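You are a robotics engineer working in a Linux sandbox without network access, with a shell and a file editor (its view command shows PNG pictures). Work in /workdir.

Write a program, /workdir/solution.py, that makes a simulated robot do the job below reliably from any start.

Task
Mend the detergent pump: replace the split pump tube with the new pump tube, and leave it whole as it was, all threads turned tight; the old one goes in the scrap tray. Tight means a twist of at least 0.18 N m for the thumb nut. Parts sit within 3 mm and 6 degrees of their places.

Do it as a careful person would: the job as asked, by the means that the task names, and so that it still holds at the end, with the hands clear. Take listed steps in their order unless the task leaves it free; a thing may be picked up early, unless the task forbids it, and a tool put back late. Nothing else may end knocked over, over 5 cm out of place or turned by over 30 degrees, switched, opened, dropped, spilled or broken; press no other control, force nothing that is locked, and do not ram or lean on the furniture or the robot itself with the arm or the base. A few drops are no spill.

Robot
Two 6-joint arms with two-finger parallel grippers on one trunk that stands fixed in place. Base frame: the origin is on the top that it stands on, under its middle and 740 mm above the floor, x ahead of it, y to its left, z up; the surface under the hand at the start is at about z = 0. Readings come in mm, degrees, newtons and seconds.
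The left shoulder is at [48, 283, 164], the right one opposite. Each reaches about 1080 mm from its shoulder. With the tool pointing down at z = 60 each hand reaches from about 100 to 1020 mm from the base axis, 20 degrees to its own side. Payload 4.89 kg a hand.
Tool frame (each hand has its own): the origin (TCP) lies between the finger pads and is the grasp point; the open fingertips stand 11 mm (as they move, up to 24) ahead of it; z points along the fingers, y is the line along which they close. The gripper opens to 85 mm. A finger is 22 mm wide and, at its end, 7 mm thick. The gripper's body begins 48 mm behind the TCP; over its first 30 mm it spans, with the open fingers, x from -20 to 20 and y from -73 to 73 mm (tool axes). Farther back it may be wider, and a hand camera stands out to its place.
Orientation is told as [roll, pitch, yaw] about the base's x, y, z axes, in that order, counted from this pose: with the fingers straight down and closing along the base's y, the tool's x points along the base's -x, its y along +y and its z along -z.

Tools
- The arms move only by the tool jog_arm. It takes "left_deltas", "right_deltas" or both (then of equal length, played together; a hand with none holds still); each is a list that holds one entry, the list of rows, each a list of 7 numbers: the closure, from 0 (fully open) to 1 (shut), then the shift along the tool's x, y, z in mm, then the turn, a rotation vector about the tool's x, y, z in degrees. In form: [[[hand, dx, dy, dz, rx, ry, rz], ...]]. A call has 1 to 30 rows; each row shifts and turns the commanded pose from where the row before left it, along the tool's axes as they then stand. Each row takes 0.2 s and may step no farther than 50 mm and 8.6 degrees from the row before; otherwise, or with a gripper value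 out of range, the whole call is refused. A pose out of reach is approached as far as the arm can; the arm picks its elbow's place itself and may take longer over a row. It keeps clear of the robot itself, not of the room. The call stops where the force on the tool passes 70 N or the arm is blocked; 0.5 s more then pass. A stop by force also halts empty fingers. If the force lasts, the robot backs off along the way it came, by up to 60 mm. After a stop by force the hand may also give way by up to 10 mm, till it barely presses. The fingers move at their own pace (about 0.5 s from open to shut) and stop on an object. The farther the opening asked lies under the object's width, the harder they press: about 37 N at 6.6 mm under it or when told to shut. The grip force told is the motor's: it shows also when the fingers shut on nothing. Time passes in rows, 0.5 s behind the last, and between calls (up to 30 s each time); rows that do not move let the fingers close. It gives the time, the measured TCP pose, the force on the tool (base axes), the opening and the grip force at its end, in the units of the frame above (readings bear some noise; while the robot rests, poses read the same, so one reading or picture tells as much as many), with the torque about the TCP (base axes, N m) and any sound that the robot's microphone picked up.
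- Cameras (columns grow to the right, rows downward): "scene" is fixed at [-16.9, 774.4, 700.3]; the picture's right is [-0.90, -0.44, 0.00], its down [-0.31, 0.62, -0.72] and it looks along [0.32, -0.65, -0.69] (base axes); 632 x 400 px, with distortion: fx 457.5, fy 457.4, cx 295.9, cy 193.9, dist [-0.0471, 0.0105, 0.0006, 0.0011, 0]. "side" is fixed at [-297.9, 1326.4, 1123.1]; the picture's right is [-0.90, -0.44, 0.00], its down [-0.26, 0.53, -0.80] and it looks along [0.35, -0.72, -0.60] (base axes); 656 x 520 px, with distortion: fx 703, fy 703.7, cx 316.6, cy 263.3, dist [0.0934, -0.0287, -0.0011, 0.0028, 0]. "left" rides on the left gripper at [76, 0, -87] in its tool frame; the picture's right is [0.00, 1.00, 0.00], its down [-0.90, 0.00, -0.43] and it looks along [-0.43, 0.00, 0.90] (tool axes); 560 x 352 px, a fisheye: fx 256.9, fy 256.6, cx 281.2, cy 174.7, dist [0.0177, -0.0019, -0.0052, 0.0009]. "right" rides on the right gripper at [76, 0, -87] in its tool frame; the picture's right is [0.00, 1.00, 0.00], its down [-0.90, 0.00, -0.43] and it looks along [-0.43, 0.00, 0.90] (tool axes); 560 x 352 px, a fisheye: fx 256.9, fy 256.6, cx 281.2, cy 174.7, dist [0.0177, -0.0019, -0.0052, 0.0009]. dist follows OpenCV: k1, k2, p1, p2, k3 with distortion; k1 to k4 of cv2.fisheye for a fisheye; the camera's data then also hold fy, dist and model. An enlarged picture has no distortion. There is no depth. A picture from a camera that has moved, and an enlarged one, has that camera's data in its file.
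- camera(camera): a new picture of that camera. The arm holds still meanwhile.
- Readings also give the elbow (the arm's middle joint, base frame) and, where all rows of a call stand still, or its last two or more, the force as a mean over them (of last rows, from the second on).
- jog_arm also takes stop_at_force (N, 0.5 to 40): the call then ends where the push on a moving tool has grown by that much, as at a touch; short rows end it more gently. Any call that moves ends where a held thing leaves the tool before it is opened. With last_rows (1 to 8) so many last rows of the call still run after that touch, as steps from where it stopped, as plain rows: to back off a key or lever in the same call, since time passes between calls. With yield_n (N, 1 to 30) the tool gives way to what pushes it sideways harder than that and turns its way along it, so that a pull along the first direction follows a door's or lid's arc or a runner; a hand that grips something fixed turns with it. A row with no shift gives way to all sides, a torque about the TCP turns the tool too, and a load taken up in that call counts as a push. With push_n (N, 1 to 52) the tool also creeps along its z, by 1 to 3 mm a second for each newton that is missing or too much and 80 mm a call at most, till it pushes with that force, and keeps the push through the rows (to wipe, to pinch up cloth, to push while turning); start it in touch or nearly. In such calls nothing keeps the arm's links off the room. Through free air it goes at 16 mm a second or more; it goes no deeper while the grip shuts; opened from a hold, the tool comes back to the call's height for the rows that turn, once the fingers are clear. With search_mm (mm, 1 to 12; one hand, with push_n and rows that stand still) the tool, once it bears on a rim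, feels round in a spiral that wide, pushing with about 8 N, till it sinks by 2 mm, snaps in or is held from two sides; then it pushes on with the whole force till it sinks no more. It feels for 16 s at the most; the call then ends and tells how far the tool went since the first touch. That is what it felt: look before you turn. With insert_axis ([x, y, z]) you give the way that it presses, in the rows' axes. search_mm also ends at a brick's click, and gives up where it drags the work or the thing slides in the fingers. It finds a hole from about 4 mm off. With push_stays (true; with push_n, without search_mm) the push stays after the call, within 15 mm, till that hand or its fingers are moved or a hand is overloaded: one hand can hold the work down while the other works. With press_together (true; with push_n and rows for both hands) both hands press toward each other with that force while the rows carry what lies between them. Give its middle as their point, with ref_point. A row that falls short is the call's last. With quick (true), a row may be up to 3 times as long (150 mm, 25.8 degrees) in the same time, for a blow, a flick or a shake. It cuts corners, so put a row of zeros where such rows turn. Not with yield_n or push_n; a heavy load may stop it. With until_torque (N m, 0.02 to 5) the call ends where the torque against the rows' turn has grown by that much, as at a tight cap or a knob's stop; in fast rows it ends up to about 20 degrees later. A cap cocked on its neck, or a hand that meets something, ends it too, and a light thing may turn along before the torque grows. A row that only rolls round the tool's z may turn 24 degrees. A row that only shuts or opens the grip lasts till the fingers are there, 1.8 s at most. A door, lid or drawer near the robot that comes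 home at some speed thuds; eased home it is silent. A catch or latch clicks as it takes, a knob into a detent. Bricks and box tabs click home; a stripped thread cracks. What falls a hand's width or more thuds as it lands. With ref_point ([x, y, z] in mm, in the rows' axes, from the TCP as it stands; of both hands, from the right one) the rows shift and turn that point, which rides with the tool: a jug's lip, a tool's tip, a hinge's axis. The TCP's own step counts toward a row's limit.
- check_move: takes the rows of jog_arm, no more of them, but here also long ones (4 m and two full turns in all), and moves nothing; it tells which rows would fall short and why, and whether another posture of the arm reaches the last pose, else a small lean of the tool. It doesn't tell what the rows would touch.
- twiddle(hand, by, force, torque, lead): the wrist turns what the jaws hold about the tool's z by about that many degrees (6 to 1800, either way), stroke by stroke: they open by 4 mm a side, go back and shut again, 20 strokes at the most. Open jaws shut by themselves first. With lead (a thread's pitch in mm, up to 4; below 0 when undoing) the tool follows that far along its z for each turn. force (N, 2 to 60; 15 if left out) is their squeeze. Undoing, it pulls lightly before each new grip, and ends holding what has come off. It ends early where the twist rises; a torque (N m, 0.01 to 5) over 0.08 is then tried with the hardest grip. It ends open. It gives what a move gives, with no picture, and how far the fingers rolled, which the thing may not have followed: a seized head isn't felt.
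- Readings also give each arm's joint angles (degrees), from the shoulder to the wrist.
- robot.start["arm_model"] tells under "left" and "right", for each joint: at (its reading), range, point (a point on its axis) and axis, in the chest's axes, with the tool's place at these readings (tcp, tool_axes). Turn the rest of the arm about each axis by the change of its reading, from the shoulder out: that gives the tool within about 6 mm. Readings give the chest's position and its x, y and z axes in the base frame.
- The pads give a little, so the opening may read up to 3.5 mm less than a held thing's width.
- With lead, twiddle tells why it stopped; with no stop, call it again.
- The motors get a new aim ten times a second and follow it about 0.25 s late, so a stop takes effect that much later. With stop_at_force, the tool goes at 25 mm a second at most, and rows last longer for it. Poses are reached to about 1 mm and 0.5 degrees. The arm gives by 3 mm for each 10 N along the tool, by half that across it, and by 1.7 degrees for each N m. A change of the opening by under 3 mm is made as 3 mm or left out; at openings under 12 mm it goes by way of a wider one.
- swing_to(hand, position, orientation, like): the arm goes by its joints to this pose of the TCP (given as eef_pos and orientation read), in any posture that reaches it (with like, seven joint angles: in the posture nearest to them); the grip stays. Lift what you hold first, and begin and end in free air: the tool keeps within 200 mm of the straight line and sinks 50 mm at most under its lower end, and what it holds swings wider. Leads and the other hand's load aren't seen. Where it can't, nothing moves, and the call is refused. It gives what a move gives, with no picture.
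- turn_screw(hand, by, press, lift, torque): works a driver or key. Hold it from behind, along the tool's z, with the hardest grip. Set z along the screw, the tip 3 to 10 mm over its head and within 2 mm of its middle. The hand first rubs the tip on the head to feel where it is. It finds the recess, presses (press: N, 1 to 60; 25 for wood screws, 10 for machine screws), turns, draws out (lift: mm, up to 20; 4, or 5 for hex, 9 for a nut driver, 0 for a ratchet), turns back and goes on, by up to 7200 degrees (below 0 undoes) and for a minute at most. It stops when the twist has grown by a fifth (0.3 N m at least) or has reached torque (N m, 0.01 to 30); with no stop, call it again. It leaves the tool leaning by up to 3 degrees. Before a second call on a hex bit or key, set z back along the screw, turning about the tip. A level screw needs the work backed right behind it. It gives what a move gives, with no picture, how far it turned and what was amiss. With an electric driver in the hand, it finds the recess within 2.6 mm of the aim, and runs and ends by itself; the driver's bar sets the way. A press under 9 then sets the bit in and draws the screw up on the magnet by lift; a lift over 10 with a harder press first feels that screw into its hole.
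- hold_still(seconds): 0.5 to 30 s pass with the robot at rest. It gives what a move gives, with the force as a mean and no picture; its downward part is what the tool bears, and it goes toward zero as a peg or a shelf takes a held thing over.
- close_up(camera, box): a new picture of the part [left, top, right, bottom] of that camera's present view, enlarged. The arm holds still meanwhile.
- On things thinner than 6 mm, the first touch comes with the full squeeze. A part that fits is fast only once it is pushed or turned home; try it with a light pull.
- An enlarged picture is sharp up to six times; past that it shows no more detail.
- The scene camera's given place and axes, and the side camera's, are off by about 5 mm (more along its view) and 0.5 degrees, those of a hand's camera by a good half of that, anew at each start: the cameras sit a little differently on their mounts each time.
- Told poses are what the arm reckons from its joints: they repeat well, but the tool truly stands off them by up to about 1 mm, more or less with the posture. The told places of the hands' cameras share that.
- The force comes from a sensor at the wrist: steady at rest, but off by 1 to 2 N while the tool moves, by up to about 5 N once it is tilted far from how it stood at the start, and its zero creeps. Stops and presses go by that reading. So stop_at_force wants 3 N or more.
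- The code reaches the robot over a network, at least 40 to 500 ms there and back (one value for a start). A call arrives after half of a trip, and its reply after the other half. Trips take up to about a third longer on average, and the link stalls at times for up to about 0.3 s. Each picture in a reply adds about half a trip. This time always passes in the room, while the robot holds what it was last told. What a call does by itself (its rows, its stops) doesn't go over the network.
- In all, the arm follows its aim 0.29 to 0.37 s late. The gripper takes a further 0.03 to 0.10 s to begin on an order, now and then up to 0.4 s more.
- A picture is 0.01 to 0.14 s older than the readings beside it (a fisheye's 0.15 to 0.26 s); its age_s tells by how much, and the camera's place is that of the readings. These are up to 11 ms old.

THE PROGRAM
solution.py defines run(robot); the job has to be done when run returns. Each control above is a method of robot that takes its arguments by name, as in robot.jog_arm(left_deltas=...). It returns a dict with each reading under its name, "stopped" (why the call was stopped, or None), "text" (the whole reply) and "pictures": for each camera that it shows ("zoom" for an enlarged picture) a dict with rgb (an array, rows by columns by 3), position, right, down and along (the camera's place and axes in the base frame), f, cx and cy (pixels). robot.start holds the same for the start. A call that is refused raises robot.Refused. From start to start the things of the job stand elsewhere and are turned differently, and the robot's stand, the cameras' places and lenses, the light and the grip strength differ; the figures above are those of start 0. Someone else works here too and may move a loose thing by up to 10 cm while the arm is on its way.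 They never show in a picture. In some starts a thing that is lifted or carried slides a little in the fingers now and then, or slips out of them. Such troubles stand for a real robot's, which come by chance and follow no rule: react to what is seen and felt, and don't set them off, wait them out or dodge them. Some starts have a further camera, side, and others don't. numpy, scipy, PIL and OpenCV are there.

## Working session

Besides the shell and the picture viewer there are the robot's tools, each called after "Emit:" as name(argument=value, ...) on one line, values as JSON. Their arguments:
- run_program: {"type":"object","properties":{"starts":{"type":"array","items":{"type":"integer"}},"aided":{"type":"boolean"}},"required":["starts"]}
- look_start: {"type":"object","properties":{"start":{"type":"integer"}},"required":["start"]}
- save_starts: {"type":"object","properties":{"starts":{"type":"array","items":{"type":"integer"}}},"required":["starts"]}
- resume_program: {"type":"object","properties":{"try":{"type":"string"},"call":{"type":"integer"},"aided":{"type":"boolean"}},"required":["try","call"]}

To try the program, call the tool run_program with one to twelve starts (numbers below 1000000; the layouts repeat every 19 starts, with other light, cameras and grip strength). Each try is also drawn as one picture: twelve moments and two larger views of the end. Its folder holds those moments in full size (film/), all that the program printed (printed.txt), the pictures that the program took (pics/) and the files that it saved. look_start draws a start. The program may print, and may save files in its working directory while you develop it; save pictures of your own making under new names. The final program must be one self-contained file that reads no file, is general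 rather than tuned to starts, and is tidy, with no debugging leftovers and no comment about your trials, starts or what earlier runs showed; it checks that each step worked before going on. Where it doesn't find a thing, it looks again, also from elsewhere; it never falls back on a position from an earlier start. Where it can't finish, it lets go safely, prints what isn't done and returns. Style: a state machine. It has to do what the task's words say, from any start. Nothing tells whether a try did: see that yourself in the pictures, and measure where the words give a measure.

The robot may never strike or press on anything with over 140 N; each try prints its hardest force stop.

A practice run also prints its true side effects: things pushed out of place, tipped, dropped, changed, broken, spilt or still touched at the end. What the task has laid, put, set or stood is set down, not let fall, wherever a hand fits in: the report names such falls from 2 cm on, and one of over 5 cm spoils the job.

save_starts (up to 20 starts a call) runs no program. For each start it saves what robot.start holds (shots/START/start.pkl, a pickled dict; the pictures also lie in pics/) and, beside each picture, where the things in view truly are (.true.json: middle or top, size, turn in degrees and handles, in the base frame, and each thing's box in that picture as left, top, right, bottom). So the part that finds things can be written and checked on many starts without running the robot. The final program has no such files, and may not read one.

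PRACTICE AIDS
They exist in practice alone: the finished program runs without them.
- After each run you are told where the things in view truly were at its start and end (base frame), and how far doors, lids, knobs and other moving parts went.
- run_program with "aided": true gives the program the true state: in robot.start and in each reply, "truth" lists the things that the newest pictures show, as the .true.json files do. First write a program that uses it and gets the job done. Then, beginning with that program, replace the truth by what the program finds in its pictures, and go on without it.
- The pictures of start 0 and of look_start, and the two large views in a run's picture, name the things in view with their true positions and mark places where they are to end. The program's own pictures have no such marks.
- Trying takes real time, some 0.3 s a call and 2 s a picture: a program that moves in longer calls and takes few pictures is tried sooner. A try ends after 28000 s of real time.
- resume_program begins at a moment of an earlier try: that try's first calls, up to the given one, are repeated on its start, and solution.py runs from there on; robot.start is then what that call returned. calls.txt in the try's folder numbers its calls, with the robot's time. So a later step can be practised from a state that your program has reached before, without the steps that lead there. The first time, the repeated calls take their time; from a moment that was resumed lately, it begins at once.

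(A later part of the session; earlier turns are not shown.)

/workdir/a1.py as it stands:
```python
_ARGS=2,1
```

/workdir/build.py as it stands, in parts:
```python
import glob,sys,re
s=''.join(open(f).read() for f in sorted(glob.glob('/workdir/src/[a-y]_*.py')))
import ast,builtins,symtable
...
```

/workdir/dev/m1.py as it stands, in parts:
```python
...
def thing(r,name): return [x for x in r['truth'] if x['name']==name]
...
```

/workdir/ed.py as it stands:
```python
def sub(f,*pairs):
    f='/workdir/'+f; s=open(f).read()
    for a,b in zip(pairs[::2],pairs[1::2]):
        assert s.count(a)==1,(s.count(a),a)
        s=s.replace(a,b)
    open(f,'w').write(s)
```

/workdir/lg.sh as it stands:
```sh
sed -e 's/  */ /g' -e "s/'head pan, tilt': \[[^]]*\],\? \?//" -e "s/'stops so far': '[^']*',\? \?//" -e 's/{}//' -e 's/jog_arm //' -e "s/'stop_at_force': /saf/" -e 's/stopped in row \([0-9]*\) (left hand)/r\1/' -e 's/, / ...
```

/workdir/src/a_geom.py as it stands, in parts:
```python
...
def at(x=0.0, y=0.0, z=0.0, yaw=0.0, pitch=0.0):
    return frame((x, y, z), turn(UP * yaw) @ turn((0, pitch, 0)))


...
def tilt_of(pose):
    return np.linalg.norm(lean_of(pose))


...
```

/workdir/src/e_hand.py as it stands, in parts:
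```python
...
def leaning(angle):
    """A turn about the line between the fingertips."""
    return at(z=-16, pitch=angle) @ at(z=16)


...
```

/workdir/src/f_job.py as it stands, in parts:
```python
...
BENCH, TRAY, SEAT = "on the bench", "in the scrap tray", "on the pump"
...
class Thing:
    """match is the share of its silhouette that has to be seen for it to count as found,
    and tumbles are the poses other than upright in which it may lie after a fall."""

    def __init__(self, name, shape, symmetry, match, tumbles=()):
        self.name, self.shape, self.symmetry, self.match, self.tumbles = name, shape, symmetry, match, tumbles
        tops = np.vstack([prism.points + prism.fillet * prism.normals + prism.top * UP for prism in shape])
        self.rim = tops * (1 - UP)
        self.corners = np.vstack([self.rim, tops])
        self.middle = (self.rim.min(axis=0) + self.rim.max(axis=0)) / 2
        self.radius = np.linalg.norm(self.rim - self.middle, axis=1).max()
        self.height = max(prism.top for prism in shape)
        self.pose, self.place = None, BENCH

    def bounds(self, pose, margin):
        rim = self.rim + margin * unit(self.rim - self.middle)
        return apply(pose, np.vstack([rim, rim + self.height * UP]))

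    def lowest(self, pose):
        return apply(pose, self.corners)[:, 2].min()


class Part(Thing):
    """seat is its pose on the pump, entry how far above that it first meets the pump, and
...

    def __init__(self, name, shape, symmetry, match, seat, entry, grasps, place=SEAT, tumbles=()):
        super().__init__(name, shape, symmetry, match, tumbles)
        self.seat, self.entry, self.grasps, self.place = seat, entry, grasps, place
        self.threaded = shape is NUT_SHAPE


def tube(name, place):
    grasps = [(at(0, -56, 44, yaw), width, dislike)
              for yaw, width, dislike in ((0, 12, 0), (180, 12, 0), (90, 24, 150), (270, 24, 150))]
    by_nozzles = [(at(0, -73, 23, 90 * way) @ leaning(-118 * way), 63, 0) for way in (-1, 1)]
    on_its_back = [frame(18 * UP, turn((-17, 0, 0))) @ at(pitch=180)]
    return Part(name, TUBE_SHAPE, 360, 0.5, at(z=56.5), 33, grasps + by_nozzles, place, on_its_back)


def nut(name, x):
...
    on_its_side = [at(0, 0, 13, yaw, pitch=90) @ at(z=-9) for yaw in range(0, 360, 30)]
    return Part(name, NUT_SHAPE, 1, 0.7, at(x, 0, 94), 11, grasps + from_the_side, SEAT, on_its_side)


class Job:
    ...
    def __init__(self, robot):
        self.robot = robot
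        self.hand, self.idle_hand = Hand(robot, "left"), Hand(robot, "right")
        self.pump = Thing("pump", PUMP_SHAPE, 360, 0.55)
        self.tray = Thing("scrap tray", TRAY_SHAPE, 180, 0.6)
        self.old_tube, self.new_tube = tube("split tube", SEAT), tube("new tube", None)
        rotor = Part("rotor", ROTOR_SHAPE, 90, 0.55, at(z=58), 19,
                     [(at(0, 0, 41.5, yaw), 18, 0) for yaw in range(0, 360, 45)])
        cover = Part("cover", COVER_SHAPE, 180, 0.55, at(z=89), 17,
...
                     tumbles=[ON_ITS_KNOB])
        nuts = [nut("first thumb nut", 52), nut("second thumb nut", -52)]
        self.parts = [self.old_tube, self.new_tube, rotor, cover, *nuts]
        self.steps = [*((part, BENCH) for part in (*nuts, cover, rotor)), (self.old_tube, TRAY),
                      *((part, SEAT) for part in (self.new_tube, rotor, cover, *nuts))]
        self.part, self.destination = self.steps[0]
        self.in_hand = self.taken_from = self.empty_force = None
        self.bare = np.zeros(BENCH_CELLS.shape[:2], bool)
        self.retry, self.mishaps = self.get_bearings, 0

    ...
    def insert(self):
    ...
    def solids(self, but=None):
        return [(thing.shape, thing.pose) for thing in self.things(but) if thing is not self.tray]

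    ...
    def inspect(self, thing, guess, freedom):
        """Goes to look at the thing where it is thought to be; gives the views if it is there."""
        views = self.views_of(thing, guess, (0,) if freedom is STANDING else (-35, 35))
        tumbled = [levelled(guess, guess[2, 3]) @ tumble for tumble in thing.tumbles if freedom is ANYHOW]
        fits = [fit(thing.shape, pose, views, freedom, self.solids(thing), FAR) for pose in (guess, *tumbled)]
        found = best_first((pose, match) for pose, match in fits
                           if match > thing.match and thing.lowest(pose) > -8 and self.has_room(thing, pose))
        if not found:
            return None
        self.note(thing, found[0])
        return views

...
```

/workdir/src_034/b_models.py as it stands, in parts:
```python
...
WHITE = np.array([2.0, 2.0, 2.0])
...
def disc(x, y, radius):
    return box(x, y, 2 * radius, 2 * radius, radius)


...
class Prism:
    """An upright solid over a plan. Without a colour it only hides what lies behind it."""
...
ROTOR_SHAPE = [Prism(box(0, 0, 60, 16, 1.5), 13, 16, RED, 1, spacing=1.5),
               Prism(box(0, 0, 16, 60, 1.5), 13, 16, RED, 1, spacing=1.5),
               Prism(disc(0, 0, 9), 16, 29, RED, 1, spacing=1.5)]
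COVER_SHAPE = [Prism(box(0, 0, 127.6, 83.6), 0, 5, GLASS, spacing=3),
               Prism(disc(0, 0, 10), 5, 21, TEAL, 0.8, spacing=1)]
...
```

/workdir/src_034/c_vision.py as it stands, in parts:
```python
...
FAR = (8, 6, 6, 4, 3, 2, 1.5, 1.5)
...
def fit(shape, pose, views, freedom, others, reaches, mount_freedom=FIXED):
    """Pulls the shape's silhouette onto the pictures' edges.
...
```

```bash
cd /workdir && cat > /tmp/p5.py <<'EOF'
import sys; sys.path.insert(0,'/workdir')
from ed import sub
sub('src/b_models.py','COVER_SHAPE = [','ROLLERS = [Prism(disc(x, y, 7), 0, 13, WHITE, 1) for x, y in ((15, 0), (0, 15), (-15, 0), (0, -15))]\nCOVER_SHAPE = [')
sub('src/f_job.py',
'''    """match is the share of its silhouette that has to be seen for it to count as found,
    and tumbles are the poses other than upright in which it may lie after a fall."""

    def __init__(self, name, shape, symmetry, match, tumbles=()):
        self.name, self.shape, self.symmetry, self.match, self.tumbles = name, shape, symmetry, match, tumbles
''',
'''    """match is the share of its silhouette that has to be seen for it to count as found. tumbles are the poses
    other than upright in which it may lie after a fall, and underside is what shows only when it is overturned."""

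    def __init__(self, name, shape, symmetry, match, tumbles=(), underside=()):
        self.name, self.shape, self.symmetry, self.match = name, shape, symmetry, match
        self.tumbles, self.underside = tumbles, underside
''',
'''    def bounds(self, pose, margin):
''','''    def shape_at(self, pose):
        return self.shape if tilt_of(pose) < 90 else [*self.shape, *self.underside]

    def bounds(self, pose, margin):
''',
'''grasps, place=SEAT, tumbles=()):
        super().__init__(name, shape, symmetry, match, tumbles)
''','''grasps, place, tumbles, underside=()):
        super().__init__(name, shape, symmetry, match, tumbles, underside)
''',
'def tube(name, place):','def make_tube(name, place):',
'def nut(name, x):','''def make_rotor():
    grasps = [(at(0, 0, 41.5, yaw), 18, 0) for yaw in range(0, 360, 45)]
    by_arms = [(at(0, 0, 30.5, yaw) @ leaning(-128) @ at(z=-4), 60, 0) for yaw in range(0, 360, 90)]
    on_its_hub = [at(z=29, pitch=180)]
    return Part("rotor", ROTOR_SHAPE, 90, 0.55, at(z=58), 19, grasps + by_arms, SEAT, on_its_hub, ROLLERS)


def make_cover():
    grasps = [(at(0, 0, 30.5, yaw), 20, 0 if yaw % 180 == 90 else 200) for yaw in range(0, 360, 45)]
    return Part("cover", COVER_SHAPE, 180, 0.55, at(z=89), 17, grasps, SEAT, [ON_ITS_KNOB])


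def make_nut(name, x):''',
'''tube("split tube", SEAT), tube("new tube", None)
        rotor = Part("rotor", ROTOR_SHAPE, 90, 0.55, at(z=58), 19,
                     [(at(0, 0, 41.5, yaw), 18, 0) for yaw in range(0, 360, 45)])
        cover = Part("cover", COVER_SHAPE, 180, 0.55, at(z=89), 17,
                     [(at(0, 0, 30.5, yaw), 20, 0 if yaw % 180 == 90 else 200) for yaw in range(0, 360, 45)],
                     tumbles=[ON_ITS_KNOB])
        nuts = [nut("first thumb nut", 52), nut("second thumb nut", -52)]
''','''make_tube("split tube", SEAT), make_tube("new tube", None)
        rotor, cover = make_rotor(), make_cover()
        nuts = [make_nut("first thumb nut", 52), make_nut("second thumb nut", -52)]
''',
'''        fits = [fit(thing.shape, pose, views, freedom, self.solids(thing), FAR) for pose in (guess, *tumbled)]
''','''        fits = [fit(thing.shape_at(pose), pose, views, freedom, self.solids(thing), FAR) for pose in (guess, *tumbled)]
''')
EOF
python3 /tmp/p5.py && echo "_ARGS=3,1" > a1.py && python3 build.py resg.py a1.py
```

```text
UNKNOWN NAME x top
UNKNOWN NAME y top
UNUSED LOCAL search {'score'}
longest line 122
1191 lines
```

Emit:
resume_program(try="038_start114", call=341, aided=true)

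```text
start 114: the program ran to its end; ended at 987 s after 102 calls; force stops 0; side effects: none; picture: runs/039_start114/film.png
truly, at the start (base frame, mm): pump body middle [334.0, 22.0, 53.0], turned -40.0 degrees; new pump tube middle [286.0, 444.0, 22.0], turned 59.0 degrees; pump rotor middle [344.0, 34.0, 73.0], turned -40.0 degrees; pump cover middle [344.0, 34.0, 100.0], turned -40.0 degrees; thumb nut middle [304.0, 67.0, 103.0], turned -40.0 degrees; thumb nut middle [384.0, 0.0, 103.0], turned -40.0 degrees; split pump tube middle [329.0, 16.0, 74.0], turned -40.0 degrees; scrap top [326.0, -208.0, 4.0], turned -83.0 degrees; pump leaflet middle [599.0, 114.0, 133.0], turned -92.0 degrees; spares board middle [329.0, 355.0, 4.0], turned -82.0 degrees; scrap tray middle [326.0, -208.0, 15.0], turned -83.0 degrees
truly, at the end (base frame, mm): pump body middle [333.0, 23.0, 53.0], turned -40.0 degrees; new pump tube middle [286.0, 444.0, 22.0], turned 59.0 degrees; pump rotor middle [385.0, 659.0, 15.0], turned 90.0 degrees; pump cover middle [155.0, 83.0, 11.0], turned -135.0 degrees; thumb nut middle [235.0, 133.0, 9.0], turned -30.0 degrees; thumb nut middle [394.0, 158.0, 9.0], turned 0.0 degrees; split pump tube middle [328.0, 17.0, 74.0], turned -40.0 degrees; scrap top [326.0, -208.0, 4.0], turned -83.0 degrees; pump leaflet middle [599.0, 114.0, 133.0], turned -92.0 degrees; spares board middle [329.0, 355.0, 4.0], turned -82.0 degrees; scrap tray middle [326.0, -208.0, 15.0], turned -83.0 degrees
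```

```bash
cd /workdir && awk '/STATE find rotor/{p=1} p' runs/039_start114/log.txt | sh lg.sh | grep -v "close_up\|camera\|pump body\|w 8\.\|w 85" | awk '/fall short/{if(h++%12)next} 1' | cut -c1-150 | head -36; grep -c "fall short" runs/039_start114/log.txt
```

```text
STATE find rotor real 47
 FIT pump rotor ANYHOW [29,32] q 0.69 [392. 250.2 -0.8 -19.8 -0.1 -0.3] moved [-1. -0.1 -0.8 0.2 0. -0.3] ERR [-1. 0.2 -1.3 0.2] tilt 180
 FIT pump rotor ANYHOW [29,32] q 0.75 [ 392. 250.2 28.3 -3.9 -36.9 -175.8] moved [ 1. -0.1 0.7 -0.2 0.1 0.4] ERR [-1. 0.2 27.8 16.1] tilt 180
STATE take rotor real 58
 #34 t 920.2 [388.6,241.1,155.1] [-1.1,51.8,-110.8] F [-0.8,-0.2,-1.7] M [0.19,-0.2,-0.06] w 76.5 0.1 
 #35 {saf8} t 925.0 [389.5,241.5,60.6] [-1.0,51.8,-110.7] F [-1.3,-0.6,-1.4] M [0.2,-0.23,-0.08] w 76.5 0.0 
 FIT pump rotor STANDING [37] q 0.83 [ 392.1 250.4 28.3 -4. -36.9 -175.8] moved [ 0. 0.1 -0. -0. -0. 0. ] ERR [-0.9 0.4 27.8 16. ] tilt 180
 #38 t 926.7 [389.5,241.5,60.7] [-1.0,51.8,-110.7] F [-1.1,-0.7,-1.7] M [0.23,-0.23,-0.05] w 76.5 0.1 
 #39 t 928.1 [388.9,241.1,60.6] [-1.0,51.8,-110.7] F [-1.0,-0.7,-1.3] M [0.2,-0.19,-0.06] w 76.5 0.0 
 #40 {saf6} t 931.0 [388.9,241.2,21.1] [-1.0,51.8,-110.7] F [-1.0,-0.7,-1.6] M [0.21,-0.21,-0.07] w 76.5 0.0 
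 #41 t 932.2 [388.9,241.2,21.0] [-1.0,51.8,-110.7] F [-0.8,-0.7,-1.3] M [0.18,-0.18,-0.03] w 60.4 0.0 
 #42 t 933.4 [388.9,241.1,21.2] [-1.0,51.8,-110.7] F [-1.1,-0.5,-0.8] M [0.19,-0.22,-0.08] w 60.0 40.8 
STATE lift rotor real 79
 #43 {saf9} t 935.7 [388.7,241.4,44.9] [-1.1,51.8,-110.7] F [-0.8,-0.8,-2.6] M [0.31,-0.21,-0.05] w 60.0 40.3 
STATE carry rotor real 82
 #44 t 937.3 [388.5,241.4,80.0] [-1.0,51.8,-110.7] F [-1.0,-0.7,-1.9] M [0.24,-0.21,-0.06] w 60.0 41.1 
 FIT pump rotor HELD [46] q 0.76 [ 391.8 250.9 88. -68.6 -125. -128.7] moved [ 0.1 0.3 -0.9 -0. -0.3 0.1] ERR [ -0.2 -0.1 29.5 -48.6] tilt 180
 FIT pump rotor HELD [46] q 0.67 [392.6 253.1 88.2 154.9 157.4 -65. ] moved [ 0.2 -0.5 -0.7 0. -0.3 0.1] ERR [ 0.6 2.1 29.7 174.9] tilt 180
 FIT pump rotor HELD [46] q 0.70 [ 390.9 248.3 88. 165.2 -161.9 50.6] moved [ 0.1 0.8 -1.5 0.1 -0.4 0.1] ERR [ -1.1 -2.7 29.5 -174.8] tilt 180
 FIT pump rotor HELD [46] q 0.44 [393.5 255.4 85.3 159.8 150.3 -55.1] moved [ 0.1 -0.3 2. 0.5 -0.1 -0.2] ERR [ 1.5 4.4 26.8 179.8] tilt 180
 FIT pump rotor HELD [46] q 0.55 [ 390.3 246.6 84.2 161.9 -150.5 51.7] moved [ 0. 1. 1.4 -0.2 -0.9 0. ] ERR [ -1.7 -4.4 25.7 -178.1] tilt 180
STATE set_aside rotor real 86
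 #47 left hand would fall short: row 6,7,8 (row 6: the arm would meet the robot's body; short by 3.0 mm and 5.0 degrees; no clear posture reaches the 
 #59 left hand would fall short: row 5,6,7,8 (row 5: the arm would meet the robot's body; short by 51.0 mm and 21.0 degrees; no clear posture reaches 
 #71 left hand would fall short: row 7,8,9 (row 7: the arm would meet the robot's body; short by 53.0 mm and 17.0 degrees; no clear posture reaches th
 #76 t 947.5 [403.4,657.4,100.0] [0.6,-45.1,-0.4] F [2.2,-0.3,-1.0] M [0.12,0.05,0.05] w 60.0 40.5 
 #77 {saf8} t 949.7 [403.6,657.4,71.1] [0.6,-45.1,-0.4] F [2.4,0.3,-0.2] M [0.05,0.15,0.02] w 60.0 40.8 
 #78 {saf4} t 953.1 [403.5,657.9,39.5] [0.6,-45.1,-0.4] F [2.2,0.4,1.2] M [0.05,0.12,0.01] w 60.0 40.6 STOP r14
 #79 t 954.2 [403.5,657.9,39.5] [0.6,-45.1,-0.4] F [2.2,0.4,0.2] M [0.06,0.15,0.01] w 74.8 0.0 
 #80 t 956.2 [402.7,658.0,155.1] [0.6,-45.1,-0.4] F [1.9,0.0,-0.8] M [0.08,0.03,0.03] w 74.8 0.1 
STATE advance rotor real 118
 #81 t 959.4 [406.0,660.8,155.0] [-0.3,-0.2,19.3] F [0.7,-0.3,-0.8] M [0.07,0.1,0.01] w 74.8 0.0 
 #84 t 963.1 [397.1,666.9,154.8] [0.2,0.0,89.4] F [0.7,-0.9,-0.1] M [0.15,0.09,0.0] w 74.8 0.1 
 FIT pump rotor ANYHOW [83,86] q 0.25 [398.1 659.1 -1. -89.9 1. 0.9] moved [-1.2 1.4 -1. -0.3 -0.9 1. ] ERR [ 13.1 0.1 -1.5 -179.9] tilt 0
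 FIT pump rotor ANYHOW [83,86] q 0.28 [ 398.5 659.1 27.9 -134.6 165.3 -67.7] moved [ 1.3 1.7 1.1 0.3 0.5 -1.3] ERR [ 13.5 0.1 27.4 135.4] tilt 0
 #87 t 967.9 [399.7,520.4,320.6] [0.1,22.1,-0.1] F [-0.2,-0.3,-1.0] M [0.01,0.04,-0.03] w 74.8 0.0 
28
```

```bash
cd /workdir && wc -l src/*.py && cat build.py && cat src/a_geom.py
```

```text
   72 src/a_geom.py
  104 src/b_models.py
  113 src/c_vision.py
   41 src/d_search.py
  177 src/e_hand.py
  600 src/f_job.py
 1107 total
import glob,sys,re
s=''.join(open(f).read() for f in sorted(glob.glob('/workdir/src/[a-y]_*.py')))
import ast,builtins,symtable
t=ast.parse(s); N=list(ast.walk(t))
known={n.name for n in N if isinstance(n,ast.FunctionDef)}|{n.attr for n in N if isinstance(n,ast.Attribute) and isinstance(n.ctx,ast.Store)}
used={n.attr for n in N if isinstance(n,ast.Attribute) and isinstance(n.ctx,ast.Load)}|{n.id for n in N if isinstance(n,ast.Name) and isinstance(n.ctx,ast.Load)}
for n in N:
    if isinstance(n,ast.Attribute) and ast.unparse(n.value).split('.')[-1] in ('self','hand','part','thing','pump','tray','view','prism','idle') and n.attr not in known: print('UNKNOWN ATTR',n.attr,n.lineno)
G={}; exec(s,G)
def walk(tb):
    for y in tb.get_symbols():
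        if y.is_global() and y.get_name() not in G and not hasattr(builtins,y.get_name()): print('UNKNOWN NAME',y.get_name(),tb.get_name())
    for c in tb.get_children(): walk(c)
walk(symtable.symtable(s,'s','exec'))
for f in N:
    if isinstance(f,ast.FunctionDef):
        L=[n for n in ast.walk(f) if isinstance(n,ast.Name)]
        u=({n.id for n in L if isinstance(n.ctx,ast.Store)}|{a.arg for a in f.args.args})-{n.id for n in L if isinstance(n.ctx,ast.Load)}-{'_','self'}
        if u: print('UNUSED LOCAL',f.name,u)
u=(known|set(G))-used-{'__init__','__builtins__','__doc__'}
if u: print('UNUSED',u)
print('longest line',max(map(len,s.splitlines())))
if 'final' not in sys.argv:
    st=re.findall(r'    def (\w+)\(self\):',s[s.index('# States'):s.index('# Seeing')])
    s+=open('/workdir/hooks.py').read().replace('STATES',repr(st))
    for f in sys.argv[1:]: s+='\n'+open(f).read()
compile(s,'s','exec'); open('/workdir/solution.py','w').write(s); print(len(s.splitlines()),'lines')
import math
from contextlib import suppress
from itertools import product

import cv2
import numpy as np
from scipy.linalg import null_space
from scipy.ndimage import gaussian_filter1d
from scipy.spatial import ConvexHull
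from scipy.spatial.transform import Rotation


# ------------------------------------------------------------------ geometry

UP = np.array([0.0, 0.0, 1.0])
inv = np.linalg.inv


def turn(vector):
    return Rotation.from_rotvec(vector, degrees=True).as_matrix()


def turn_vector(rotation):
    return Rotation.from_matrix(rotation).as_rotvec(degrees=True)


def frame(origin, rotation):
    pose = np.eye(4)
    pose[:3, :3], pose[:3, 3] = rotation, origin
    return pose


def at(x=0.0, y=0.0, z=0.0, yaw=0.0, pitch=0.0):
    return frame((x, y, z), turn(UP * yaw) @ turn((0, pitch, 0)))


def apply(pose, points):
    return points @ pose[:3, :3].T + pose[:3, 3]


def unit(vectors):
    return vectors / np.maximum(np.linalg.norm(vectors, axis=-1, keepdims=True), 1e-9)


def wrap(angle, period=360):
    return (angle + period / 2) % period - period / 2


def lean_of(pose):
    """The turn about a level axis that takes the vertical to the pose's z."""
    axis = np.cross(UP, pose[:3, 2])
    return unit(axis) * math.degrees(math.atan2(np.linalg.norm(axis), pose[2, 2]))


def tilt_of(pose):
    return np.linalg.norm(lean_of(pose))


def yaw_of(pose):
    upright = turn(-lean_of(pose)) @ pose[:3, :3]
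    return math.degrees(math.atan2(upright[1, 0], upright[0, 0]))


def levelled(pose, z=0.0):
    return at(*pose[:2, 3], z, yaw_of(pose))


def apart(first, second):
    """Level distance between two poses."""
    return np.linalg.norm(first[:2, 3] - second[:2, 3])
```

```bash
cd /workdir && cat src/b_models.py && cat src/e_hand.py
```

```text
# -------------------------------------------------------------------- shapes

# Weights on log RGB; each rises by 1 or more from the background into such a surface.
WHITE = np.array([2.0, 2.0, 2.0])
DARK = -WHITE
RED = np.array([5.0, -2.5, -2.5])
TEAL = np.array([-7.0, 7.0, 0.0])
GLASS = np.array([-16.0, 8.0, 8.0])
RUBBER = np.array([-4.0, 20.0, -16.0])


def box(x, y, width, depth, corner=0.0):
    """Signed distance to a rounded rectangle."""
    def distance(px, py):
        dx, dy = abs(px - x) - width / 2 + corner, abs(py - y) - depth / 2 + corner
        return np.hypot(np.maximum(dx, 0), np.maximum(dy, 0)) + np.minimum(np.maximum(dx, dy), 0) - corner
    return distance


def disc(x, y, radius):
    return box(x, y, 2 * radius, 2 * radius, radius)


def horseshoe(radius, width, legs):
    """Signed distance to a half ring about the origin whose legs run toward -y."""
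    return lambda px, py: np.maximum(abs(np.hypot(px, np.maximum(py, 0)) - radius) - width / 2, -legs - py)


class Prism:
    """An upright solid over a plan. Without a colour it only hides what lies behind it."""

    def __init__(self, plan, foot, top, colour=None, fillet=0.0, spacing=2.0):
        self.plan, self.foot, self.top, self.colour, self.fillet = plan, foot, top, colour, fillet
        if colour is not None:
            x, y = np.mgrid[-110.3:110:spacing, -110.3:110:spacing].reshape(2, -1)
            depth = -plan(x, y)
            x, y, depth = (values[(depth > 0) & (depth <= spacing)] for values in (x, y, depth))
            slope = [plan(x + 0.01, y) + depth, plan(x, y + 0.01) + depth, 0 * x]
            self.normals = unit(np.column_stack(slope))
            self.points = np.column_stack([x, y, 0 * x]) + self.normals * (depth - fillet)[:, None]

    def outline(self, eye):
        """Points of the silhouette seen from eye, and its outward normals there."""
        facing = np.sum((eye - self.points) * self.normals, axis=1) > self.fillet
        heights = np.where(facing == (eye[2] > 0), self.foot + self.fillet, self.top - self.fillet)
        points = self.points + np.outer(heights, UP)
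        normals = unit(np.cross(np.cross(eye[2] * UP, self.normals), eye - points - self.fillet * self.normals))
        return points + self.fillet * normals, normals

    def hides(self, points, eye):
        rise = (np.linspace(self.foot + self.fillet, self.top - self.fillet, 5)[:, None] - points[:, 2])
        share = rise / (eye[2] - points[:, 2])
        x, y = (points[:, i] + share * (eye[i] - points[:, i]) for i in (0, 1))
        return np.any((share > 0.005) & (self.plan(x, y) < 0), axis=0)


class Knob(Prism):
    """A convex turned solid with a profile of (radius, height) pairs. Its silhouette holds from the side too."""

    def __init__(self, radius, top, colour, profile):
        super().__init__(disc(0, 0, radius), 0, top, colour, 0.5, spacing=1)
        self.surface = np.vstack([ring * self.normals + z * UP for ring, z in profile])

    def outline(self, eye):
        across = null_space(eye[None])
        hull = ConvexHull(unit(self.surface - eye) @ across)
        return self.surface[hull.simplices].mean(axis=1), hull.equations[:, :2] @ across.T


def gaps(points, solids):
    """How far each point is from lying in or under one of these (shape, pose)."""
    distances = [np.full(len(points), np.inf)]
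    for shape, pose in solids:
        x, y, z = apply(inv(pose), points).T
        distances += [np.maximum(prism.plan(x, y), z - prism.top) for prism in shape]
    return np.min(distances, axis=0)


def finger_shape(opening):
    tip = -np.interp(opening, (26, 40, 85), (24, 22.7, 11))
    return [prism for side in (-1, 1) for prism in (
        Prism(box(0, side * (opening / 2 + 4), 25, 10), tip - 1, tip + 40),
        Prism(box(0, side * (opening / 2 + 14), 30, 18), tip + 6, tip + 45),
        Prism(box(0, side * (opening / 4 + 38), 42, 60), 24, 60))]


PUMP_SHAPE = [Prism(box(0, -15, 134, 130, 3), 0, 56, DARK, 2, spacing=3),
              Prism(horseshoe(37.8, 7, 32), 56, 89, WHITE),
              *(Prism(disc(x, 0, 9), 56, 89, WHITE) for x in (-52, 52)),
              *(Prism(box(x, -56, 4.6, 19), 56, 71, WHITE) for x in (-43, 43))]
TUBE_SHAPE = [Prism(horseshoe(28, 9.4, 56), 2.1, 11.5, RUBBER, 4.7),
              Prism(box(0, -56, 79.6, 14, 1), 0, 14, DARK, 1, spacing=1.5),
              Prism(box(0, -56, 24, 12, 2), 14, 35.5, DARK, 1.5)]
ROTOR_SHAPE = [Prism(box(0, 0, 60, 16, 1.5), 13, 16, RED, 1, spacing=1.5),
               Prism(box(0, 0, 16, 60, 1.5), 13, 16, RED, 1, spacing=1.5),
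               Prism(disc(0, 0, 9), 16, 29, RED, 1, spacing=1.5)]
ROLLERS = [Prism(disc(x, y, 7), 0, 13, WHITE, 1) for x, y in ((15, 0), (0, 15), (-15, 0), (0, -15))]
COVER_SHAPE = [Prism(box(0, 0, 127.6, 83.6), 0, 5, GLASS, spacing=3),
               Prism(disc(0, 0, 10), 5, 21, TEAL, 0.8, spacing=1)]
NUT_SHAPE = [Knob(13.1, 15.5, DARK, [*((13.2 - (z - 7.5) ** 2 / 400, z) for z in np.linspace(0, 15, 11)),
                                     (12, 16.4), (10, 17.8), (7.5, 18.4), (5, 18.8), (2.5, 19)])]
TRAY_SHAPE = [Prism(box(0, 0, 150, 190, 14), 20, 30, RED, spacing=5)]


# ---------------------------------------------------------------------- hand

TO_TOOL = np.array([-1.0, 1.0, -1.0])
FULL_OPENING = 85.0
WRIST = 242 * UP
COLUMN_BERTH = 275


class Mishap(Exception):
    """A step did not work."""


class OutOfReach(Mishap):
    """The arm went only as far as it could."""


class Hand:
    """One arm. Its pose has the origin at the TCP, z up along the fingers and the camera toward -x."""

    def __init__(self, robot, side):
        self.robot, self.side, self.reading = robot, side, robot.start
        self.model = robot.start["arm_model"][side]
        self.joints = np.add(self.model["point"], robot.start["chest position"])
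        self.closure = 0.0
        self.mount = np.eye(4)
        self.sight = View(robot.start["pictures"][side], self.pose, FULL_OPENING, self.mount)

    def read(self, name):
        return self.reading[f"{self.side}_{name}"]

    @property
    def pose(self):
        return frame(self.read("eef_pos"), Rotation.from_euler("xyz", self.read("orientation"), degrees=True).as_matrix())

    @property
    def height(self):
        return self.read("eef_pos")[2]

    @property
    def force(self):
        return np.array(self.read("wrist_force"))

    @property
    def opening(self):
        return self.read("grip_width")

    @property
    def holding(self):
        return self.opening > 3 and self.read("grip_force") > 3

    def outward(self, pose):
        """The level vector from the arm's column to the wrist."""
        return (apply(pose, WRIST) - self.joints[0]) * (1 - UP)

    def reach(self, pose):
        return np.linalg.norm(self.outward(pose))

    def heading(self, pose):
        """The yaw that the hand has there with its wrist in mid range."""
        x, y, _ = self.outward(pose)
        return math.degrees(math.atan2(y, x) + math.asin(134 / max(134, math.hypot(x, y))))

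    def roll(self, pose):
        """About where the wrist's last joint stands at that pose."""
        now = self.pose
        return wrap(self.read("joint angles")[6] + yaw_of(pose) - yaw_of(now) - self.heading(pose) + self.heading(now))

    def way(self, start, goal, step, swing):
        """Poses from start to goal that bend round the column and turn the way that keeps the wrist in range."""
        origin, lean, yaw = start[:3, 3], lean_of(start), yaw_of(start)
        shift, tip, spin = goal[:3, 3] - origin, lean_of(goal) - lean, yaw_of(goal) - yaw
        spin += 360 * round((self.roll(goal) - self.roll(start) - spin) / 360)
        count = math.ceil(max(np.linalg.norm(shift) / step, (abs(spin) + np.linalg.norm(tip)) / swing, 1))
        for share in np.arange(1, count + 1) / count:
            pose = frame(origin + share * shift, turn(lean + share * tip) @ turn(UP * (yaw + share * spin)))
            berth = min(COLUMN_BERTH, (1 - share) * self.reach(start) + share * self.reach(goal))
            yield at(*unit(self.outward(pose)) * max(0, berth - self.reach(pose))) @ pose

    def rows(self, goals, step, swing=8):
        rows, last = [], self.pose
        for goal in goals:
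            for aim in self.way(last, goal, step, swing):
                change, last = inv(last) @ aim, aim
                shift, turning = TO_TOOL * change[:3, 3], TO_TOOL * turn_vector(change[:3, :3])
                rows.append(np.r_[self.closure, shift, turning].tolist())
        return rows

    def can_reach(self, *goals):
        rows = self.rows(goals, step=150, swing=30)
        return "fall short" not in self.robot.check_move(**{f"{self.side}_deltas": [rows]})["text"]

    def jog(self, rows, **options):
        """Plays the rows and gives the reason if they were stopped."""
        for first in range(0, len(rows), 30):
            self.reading = self.robot.jog_arm(**{f"{self.side}_deltas": [rows[first:first + 30]]}, **options)
            if "out of reach" in self.reading["text"]:
                raise OutOfReach("the arm does not reach")
            if "held thing left" in self.reading["text"]:
                raise Mishap("it slipped out of the fingers")
            if self.reading["stopped"]:
                break
        return self.reading["stopped"]

    def rest(self, rows=1):
        return [[self.closure, 0, 0, 0, 0, 0, 0]] * rows

    def move(self, *goals, step=35):
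        stopped = self.jog(self.rows(goals, step) + self.rest(2))
        if stopped:
            raise Mishap(stopped)

    def centre(self, goal):
        """Takes up the play of the joints till the hand is right above the goal."""
        for _ in range(6):
            error = (goal - self.pose)[:2, 3]
            if np.linalg.norm(error) < 0.4:
                break
            self.move(at(*(error - 0.25 * unit(error))) @ self.pose)

    def feel(self, height, force=6, step=4, aside=(0, 0)):
        """Goes gently up or down till it touches, and gives how far from that height the hand then is."""
        start = at(*aside) @ self.pose
        self.jog(self.rows([start, at(z=height - start[2, 3]) @ start], step), stop_at_force=force)
        return abs(self.height - height)

    def grip(self, opening):
        self.closure = float(np.clip(1 - opening / FULL_OPENING, 0, 1))
        self.jog(self.rest())

    def clasp(self, width):
        """Closes softly on a thing of that width, then firmly."""
        self.grip(width)
        self.grip(0)

    def twiddle(self, **options):
        self.reading = self.robot.twiddle(hand=self.side, **options)
        self.closure = 1.0 if self.read("grip_force") > 3 else 1 - self.opening / FULL_OPENING
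        return self.reading["stopped"] or ""

    def holds_twist(self, width, twist):
        """Grips, turns clockwise in small steps and lets go; tells whether this twist was reached."""
        unloaded, opening, reached = self.read("moment")[2], self.opening, False
        self.clasp(width)
        for _ in range(15):
            self.jog([[self.closure, 0, 0, 0, 0, 0, 2]])
            reached = self.read("moment")[2] - unloaded >= twist
            if reached:
                break
        self.grip(opening)
        return reached

    def look(self):
        return View(self.robot.camera(camera=self.side)["pictures"][self.side], self.pose, self.opening, self.mount)

    def look_closely(self, points):
        """An enlarged view that takes in these points."""
        pixels = np.column_stack(self.sight.pixels(apply(self.sight.fingers[1] @ inv(self.pose), points)))
        size = np.array(self.sight.light.shape[1::-1])
        half = np.clip(np.ptp(pixels, axis=0).max() / 2, 47, size.min() / 2)
        middle = np.clip((pixels.min(axis=0) + pixels.max(axis=0)) / 2, half, size - half)
        reply = self.robot.close_up(camera=self.side, box=np.r_[middle - half, middle + half].astype(int).tolist())
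        return View(reply["pictures"]["zoom"], self.pose, self.opening, self.mount)


def leaning(angle):
    """A turn about the line between the fingertips."""
    return at(z=-16, pitch=angle) @ at(z=16)


def hand_points(opening):
    """Points on the underside of the fingers, the gripper's body and the camera."""
    half = opening / 2
    corners = [(11, half, -23), (11, half + 8, -23), (14, half + 18, -8), (20, half + 28, 15), (20, 73, 48), (42, 42, 78)]
    return np.array([(x * i, y * j, z) for x, y, z in corners for i in (-1, 0, 1) for j in (-1, 1)]
                    + [(x, y, 68) for x in (-60, -100) for y in (-25, 0, 25)])
```

```bash
cd /workdir && sed -n 1,320p src/f_job.py
```

```text
# ----------------------------------------------------------------------- job

TRAVEL_HEIGHT, SURVEY_HEIGHT = 155, 320
LOAD_OVER_PUMP, LOAD_OVER_BENCH = 132, 58
FARTHEST, BACK_SLOPE = 435, 0.3
MOST_LEAN = 45
WHOLE_BENCH = (300, 100), (220, 560)
BENCH, TRAY, SEAT = "on the bench", "in the scrap tray", "on the pump"
NUT_WIDTH, THREAD_LENGTH, THREAD_PITCH = 26.3, 6.0, 1.0
TIGHT = 0.25
ON_ITS_KNOB = at(z=21.5, pitch=180)

# Expected errors of a pose along and about its own axes (mm, degrees).
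STANDING = (8, 8, 0.01, 0.01, 0.01, 8)
ANYHOW = (8, 8, 6, 10, 10, 8)
SEATED = (1.5, 1.5, 2, 2, 2, 4)
HELD = (1, 1, 4, 2, 2, 5)
MOUNT = (3, 3, 6, 0.3, 0.3, 0.3)


class Thing:
    """match is the share of its silhouette that has to be seen for it to count as found. tumbles are the poses
    other than upright in which it may lie after a fall, and underside is what shows only when it is overturned."""

    def __init__(self, name, shape, symmetry, match, tumbles=(), underside=()):
        self.name, self.shape, self.symmetry, self.match = name, shape, symmetry, match
        self.tumbles, self.underside = tumbles, underside
        tops = np.vstack([prism.points + prism.fillet * prism.normals + prism.top * UP for prism in shape])
        self.rim = tops * (1 - UP)
        self.corners = np.vstack([self.rim, tops])
        self.middle = (self.rim.min(axis=0) + self.rim.max(axis=0)) / 2
        self.radius = np.linalg.norm(self.rim - self.middle, axis=1).max()
        self.height = max(prism.top for prism in shape)
        self.pose, self.place = None, BENCH

    def shape_at(self, pose):
        return self.shape if tilt_of(pose) < 90 else [*self.shape, *self.underside]

    def bounds(self, pose, margin):
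        rim = self.rim + margin * unit(self.rim - self.middle)
        return apply(pose, np.vstack([rim, rim + self.height * UP]))

    def lowest(self, pose):
        return apply(pose, self.corners)[:, 2].min()


class Part(Thing):
    """seat is its pose on the pump, entry how far above that it first meets the pump, and
    grasps are (hand pose, width between the fingers, dislike). Its place is None where it lies anyhow."""

    def __init__(self, name, shape, symmetry, match, seat, entry, grasps, place, tumbles, underside=()):
        super().__init__(name, shape, symmetry, match, tumbles, underside)
        self.seat, self.entry, self.grasps, self.place = seat, entry, grasps, place
        self.threaded = shape is NUT_SHAPE


def make_tube(name, place):
    grasps = [(at(0, -56, 44, yaw), width, dislike)
              for yaw, width, dislike in ((0, 12, 0), (180, 12, 0), (90, 24, 150), (270, 24, 150))]
    by_nozzles = [(at(0, -73, 23, 90 * way) @ leaning(-118 * way), 63, 0) for way in (-1, 1)]
    on_its_back = [frame(18 * UP, turn((-17, 0, 0))) @ at(pitch=180)]
    return Part(name, TUBE_SHAPE, 360, 0.5, at(z=56.5), 33, grasps + by_nozzles, place, on_its_back)


def make_rotor():
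    grasps = [(at(0, 0, 41.5, yaw), 18, 0) for yaw in range(0, 360, 45)]
    by_arms = [(at(0, 0, 30.5, yaw) @ leaning(-128) @ at(z=-4), 60, 0) for yaw in range(0, 360, 90)]
    on_its_hub = [at(z=29, pitch=180)]
    return Part("rotor", ROTOR_SHAPE, 90, 0.55, at(z=58), 19, grasps + by_arms, SEAT, on_its_hub, ROLLERS)


def make_cover():
    grasps = [(at(0, 0, 30.5, yaw), 20, 0 if yaw % 180 == 90 else 200) for yaw in range(0, 360, 45)]
    return Part("cover", COVER_SHAPE, 180, 0.55, at(z=89), 17, grasps, SEAT, [ON_ITS_KNOB])


def make_nut(name, x):
    grasps = [(at(0, 0, 26.5, yaw), NUT_WIDTH, 0) for yaw in range(0, 360, 30)]
    from_the_side = [(at(0, 0, 24, 90 + 90 * way) @ leaning(90 * way), NUT_WIDTH, 0) for way in (-1, 1)]
    on_its_side = [at(0, 0, 13, yaw, pitch=90) @ at(z=-9) for yaw in range(0, 360, 30)]
    return Part(name, NUT_SHAPE, 1, 0.7, at(x, 0, 94), 11, grasps + from_the_side, SEAT, on_its_side)


class Job:
    """A state machine: each state is a method that gives the next one, or None at the end."""

    def __init__(self, robot):
        self.robot = robot
        self.hand, self.idle_hand = Hand(robot, "left"), Hand(robot, "right")
        self.pump = Thing("pump", PUMP_SHAPE, 360, 0.55)
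        self.tray = Thing("scrap tray", TRAY_SHAPE, 180, 0.6)
        self.old_tube, self.new_tube = make_tube("split tube", SEAT), make_tube("new tube", None)
        rotor, cover = make_rotor(), make_cover()
        nuts = [make_nut("first thumb nut", 52), make_nut("second thumb nut", -52)]
        self.parts = [self.old_tube, self.new_tube, rotor, cover, *nuts]
        self.steps = [*((part, BENCH) for part in (*nuts, cover, rotor)), (self.old_tube, TRAY),
                      *((part, SEAT) for part in (self.new_tube, rotor, cover, *nuts))]
        self.part, self.destination = self.steps[0]
        self.in_hand = self.taken_from = self.empty_force = None
        self.bare = np.zeros(BENCH_CELLS.shape[:2], bool)
        self.retry, self.mishaps = self.get_bearings, 0

    def run(self):
        state = self.prepare
        while state:
            try:
                state = state()
            except (Mishap, self.robot.Refused) as mishap:
                print(f"Trouble in {state.__name__} ({self.part.name}): {mishap}")
                self.mishaps += 1
                state = None if state == self.withdraw else self.recover if self.mishaps < 8 else self.withdraw
        for part, destination in self.steps:
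            print(f"Not done: putting the {part.name} {destination}.")

    # States

    def prepare(self):
        """Swings the right forearm up out of the way and raises the left hand."""
        idle = self.idle_hand
        elbow, axis = idle.joints[3], np.array(idle.model["axis"][3])
        idle.move(frame(elbow, turn(-45 * axis)) @ at(*-elbow) @ idle.pose)
        x, y, z = self.hand.pose[:3, 3]
        self.hand.move(at(x - 30, y, max(z, SURVEY_HEIGHT + 20)), at(400, y, SURVEY_HEIGHT + 10))
        return self.get_bearings

    def get_bearings(self):
        """Finds the pump, the tray, the new tube and the bare bench."""
        views = self.survey(*WHOLE_BENCH)
        for thing in (self.pump, self.tray, self.new_tube):
            found = self.candidates(thing, views, *WHOLE_BENCH)
            if not found:
                raise Mishap(f"the {thing.name} is not to be seen")
            self.note(thing, found[0])
        self.map_bench(views)
        return self.calibrate

    def calibrate(self):
        """Measures how the camera sits on the hand, from views all round the pump."""
        pump, hand, views = self.pump, self.hand, []
        for yaw, z in ((0, 200), (-120, 200), (-120, 145), (0, 145), (120, 145), (120, 200)):
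            x, y, _ = apply(pump.pose, pump.middle)
            hand.move(at(x, y, z, hand.heading(pump.pose) + yaw) @ at(15))
            views.append(hand.look_closely(pump.bounds(pump.pose, 10)))
            hand.mount[:] = np.eye(4)
            if len(views) == 1:
                guesses = [pump.pose @ at(*pump.middle, quarter) @ at(*-pump.middle) for quarter in (0, 90, 180, 270)]
                self.note(pump, best_first(fit(pump.shape, guess, views, ANYHOW, (), FAR) for guess in guesses)[0])
            self.note(pump, fit(pump.shape, pump.pose, views, STANDING, self.solids(pump), FAR, MOUNT)[0])
            if fit(pump.shape, pump.pose, views[-1:], FIXED, self.solids(pump), NEAR)[1] < pump.match:
                hand.mount[:] = np.eye(4)
                raise Mishap("the pump is not where it seemed to be")
        self.retry, self.mishaps = self.find, 0
        return self.find

    def find(self):
        self.hand.closure = 0.0
        if self.part.place == SEAT or self.mishaps:
            self.locate(self.pump)
        if self.destination == TRAY and self.mishaps > 2 and self.lies_in_tray(self.part):
            return self.advance
        if self.part.place != SEAT:
            self.locate(self.part)
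        return self.scoop if self.part.shape is COVER_SHAPE and tilt_of(self.part.pose) > 160 else self.take

    def take(self):
        part, hand = self.part, self.hand
        grasp, width = self.choose_grasp()
        hand.closure = 1 - (width + 16) / FULL_OPENING
        self.approach(at(z=40) @ part.pose @ grasp)
        if not self.still_there(self.pump if part.place == SEAT else part):
            raise Mishap("it has moved")
        goal = part.pose @ grasp
        hand.centre(goal)
        self.empty_force = hand.force
        if hand.feel(goal[2, 3]) > 5:
            raise Mishap("the fingers met something")
        hand.clasp(width)
        if abs(hand.opening - width) > 3.5:
            raise Mishap("it is not between the fingers")
        self.taken_from = part.pose
        self.in_hand = at(y=-(inv(hand.pose) @ goal)[1, 3]) @ inv(hand.pose) @ part.pose
        screwed_on = part.threaded and self.over_seat(part) and part.pose[2, 3] < part.seat[2, 3] + THREAD_LENGTH - 1
        return self.unscrew if screwed_on else self.lift

    def scoop(self):
        """Takes the overturned cover by an edge; it swings in line with the fingers as they rise."""
        part, hand = self.part, self.hand
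        for side, yaw in product((0, 180, 90, 270), (0, 180)):
            edge = part.pose @ ON_ITS_KNOB @ at(yaw=side) @ at(0, 63.8 if side % 180 else 41.8, 18.5)
            pinch = at(z=11, yaw=yaw)
            outside, inside = (edge @ frame((0, y, 8.5), turn((-MOST_LEAN, 0, 0))) @ pinch for y in (3, -12))
            if abs(hand.roll(outside)) < 130 and self.clearance(outside, 30) > 5 and self.can_approach(outside):
                hand.closure = 1 - 30 / FULL_OPENING
                self.approach(outside)
                hand.move(inside, step=4)
                hand.clasp(20)
                self.in_hand, part.place = inv(edge @ frame(0, turn((-90, 0, 0))) @ pinch) @ part.pose, None
                self.taken_from = part.pose
                hand.feel(hand.height + 50, force=35)
                return self.carry
        raise Mishap("no edge is in reach")

    def unscrew(self):
        for _ in range(7):
            if "come off" in self.hand.twiddle(by=-1800, lead=-THREAD_PITCH, force=20, torque=2 * TIGHT):
                self.hand.grip(0)
                return self.lift
        self.release()
        raise Mishap("it does not come off its stud")

    def lift(self):
        part, hand = self.part, self.hand
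        height, part.place = hand.height, None
        risen = any(hand.feel(height + part.entry + 5, force=9) < 4 for _ in range(4))
        if not risen or (self.empty_force - hand.force)[2] > 4.5:
            self.check_hold()
            hand.feel(height, force=12)
            self.release()
            part.place = SEAT if self.over_seat(part) else None
            raise Mishap("it does not come free")
        return self.carry

    def carry(self):
        self.rise()
        measured = self.measure_hold()
        if self.destination == BENCH or tilt_of(self.in_hand) > 15:
            return self.set_aside
        if not measured:
            raise Mishap("it has shifted in the fingers")
        return self.discard if self.destination == TRAY else self.insert

    def set_aside(self):
        self.set_down(self.choose_spot(), BENCH)
        return self.advance if self.destination == BENCH else self.find

    def discard(self):
        self.approach(at(z=34) @ self.tray_spot() @ inv(self.in_hand))
        if not self.still_there(self.tray):
            self.locate(self.tray)
        self.set_down(self.tray_spot(), TRAY)
        return self.check_tray

    def check_tray(self):
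        self.hand.closure = 0.0
        if not self.lies_in_tray(self.part):
            raise Mishap("it is not in the tray")
        return self.advance

    def insert(self):
        part = self.part
        self.travel(self.seating_pose())
        if not self.still_there(self.pump):
            self.locate(self.pump)
        if not self.measure_hold():
            raise Mishap("it has shifted in the fingers")
        goal = self.seating_pose()
        self.approach(at(z=part.entry + 14) @ goal)
        self.push_home(at(z=THREAD_LENGTH * part.threaded) @ goal)
        self.release()
        part.place = SEAT
        return self.tighten if part.threaded else self.check_seat

    def tighten(self):
        part, hand = self.part, self.hand
        self.locate(self.pump)
        home = at(*part.pose[:3, 3], hand.heading(part.pose)) @ at(z=27.5)
        self.approach(at(z=30) @ home)
        hand.centre(home)
        if hand.feel(home[2, 3] + THREAD_LENGTH) < 4:
            for _ in range(6):
                stopped = hand.twiddle(by=1800, lead=THREAD_PITCH, force=20, torque=TIGHT + 0.03)
                if stopped and hand.holds_twist(NUT_WIDTH, TIGHT):
                    self.rise()
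                    return self.check_seat
                if hand.height < home[2, 3] - 1:
                    hand.feel(home[2, 3] + 1)
        part.place = None
        raise Mishap("it does not turn tight")

    def check_seat(self):
        self.hand.closure = 0.0
        views = self.locate(self.pump) + self.views_of(self.pump, self.pump.pose, (-100, 100))
        if not self.is_seated(self.part, views):
            self.part.place = None
            raise Mishap("it does not sit in its place")
        return self.advance

    def advance(self):
        self.steps.pop(0)
        self.mishaps = 0
        if self.steps:
            self.part, self.destination = self.steps[0]
        return self.find if self.steps else self.review

    def review(self):
        """Makes sure that the split tube is still in the tray."""
        self.part, self.destination = self.old_tube, TRAY
        self.steps.append((self.part, self.destination))
        if not self.lies_in_tray(self.part):
            return self.find
        self.steps.pop()
        return self.withdraw

    def recover(self):
        """Backs away and begins the step again. A part still held is tried once more or set aside for a new grasp."""
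        hand = self.hand
        if self.in_hand is not None and not hand.holding:
            lost = hand.pose @ self.in_hand
            self.part.pose = self.taken_from if apart(lost, self.taken_from) < 20 else levelled(lost)
            self.part.place = self.in_hand = None
        if self.in_hand is None:
            hand.grip(hand.opening + 8)
        with suppress(OutOfReach):
            hand.feel(min(hand.height + 35, SURVEY_HEIGHT), force=12)
            self.rise()
        if self.in_hand is None:
            return self.retry
        if self.mishaps % 2:
            return self.carry
        self.map_bench(self.survey(*WHOLE_BENCH))
```

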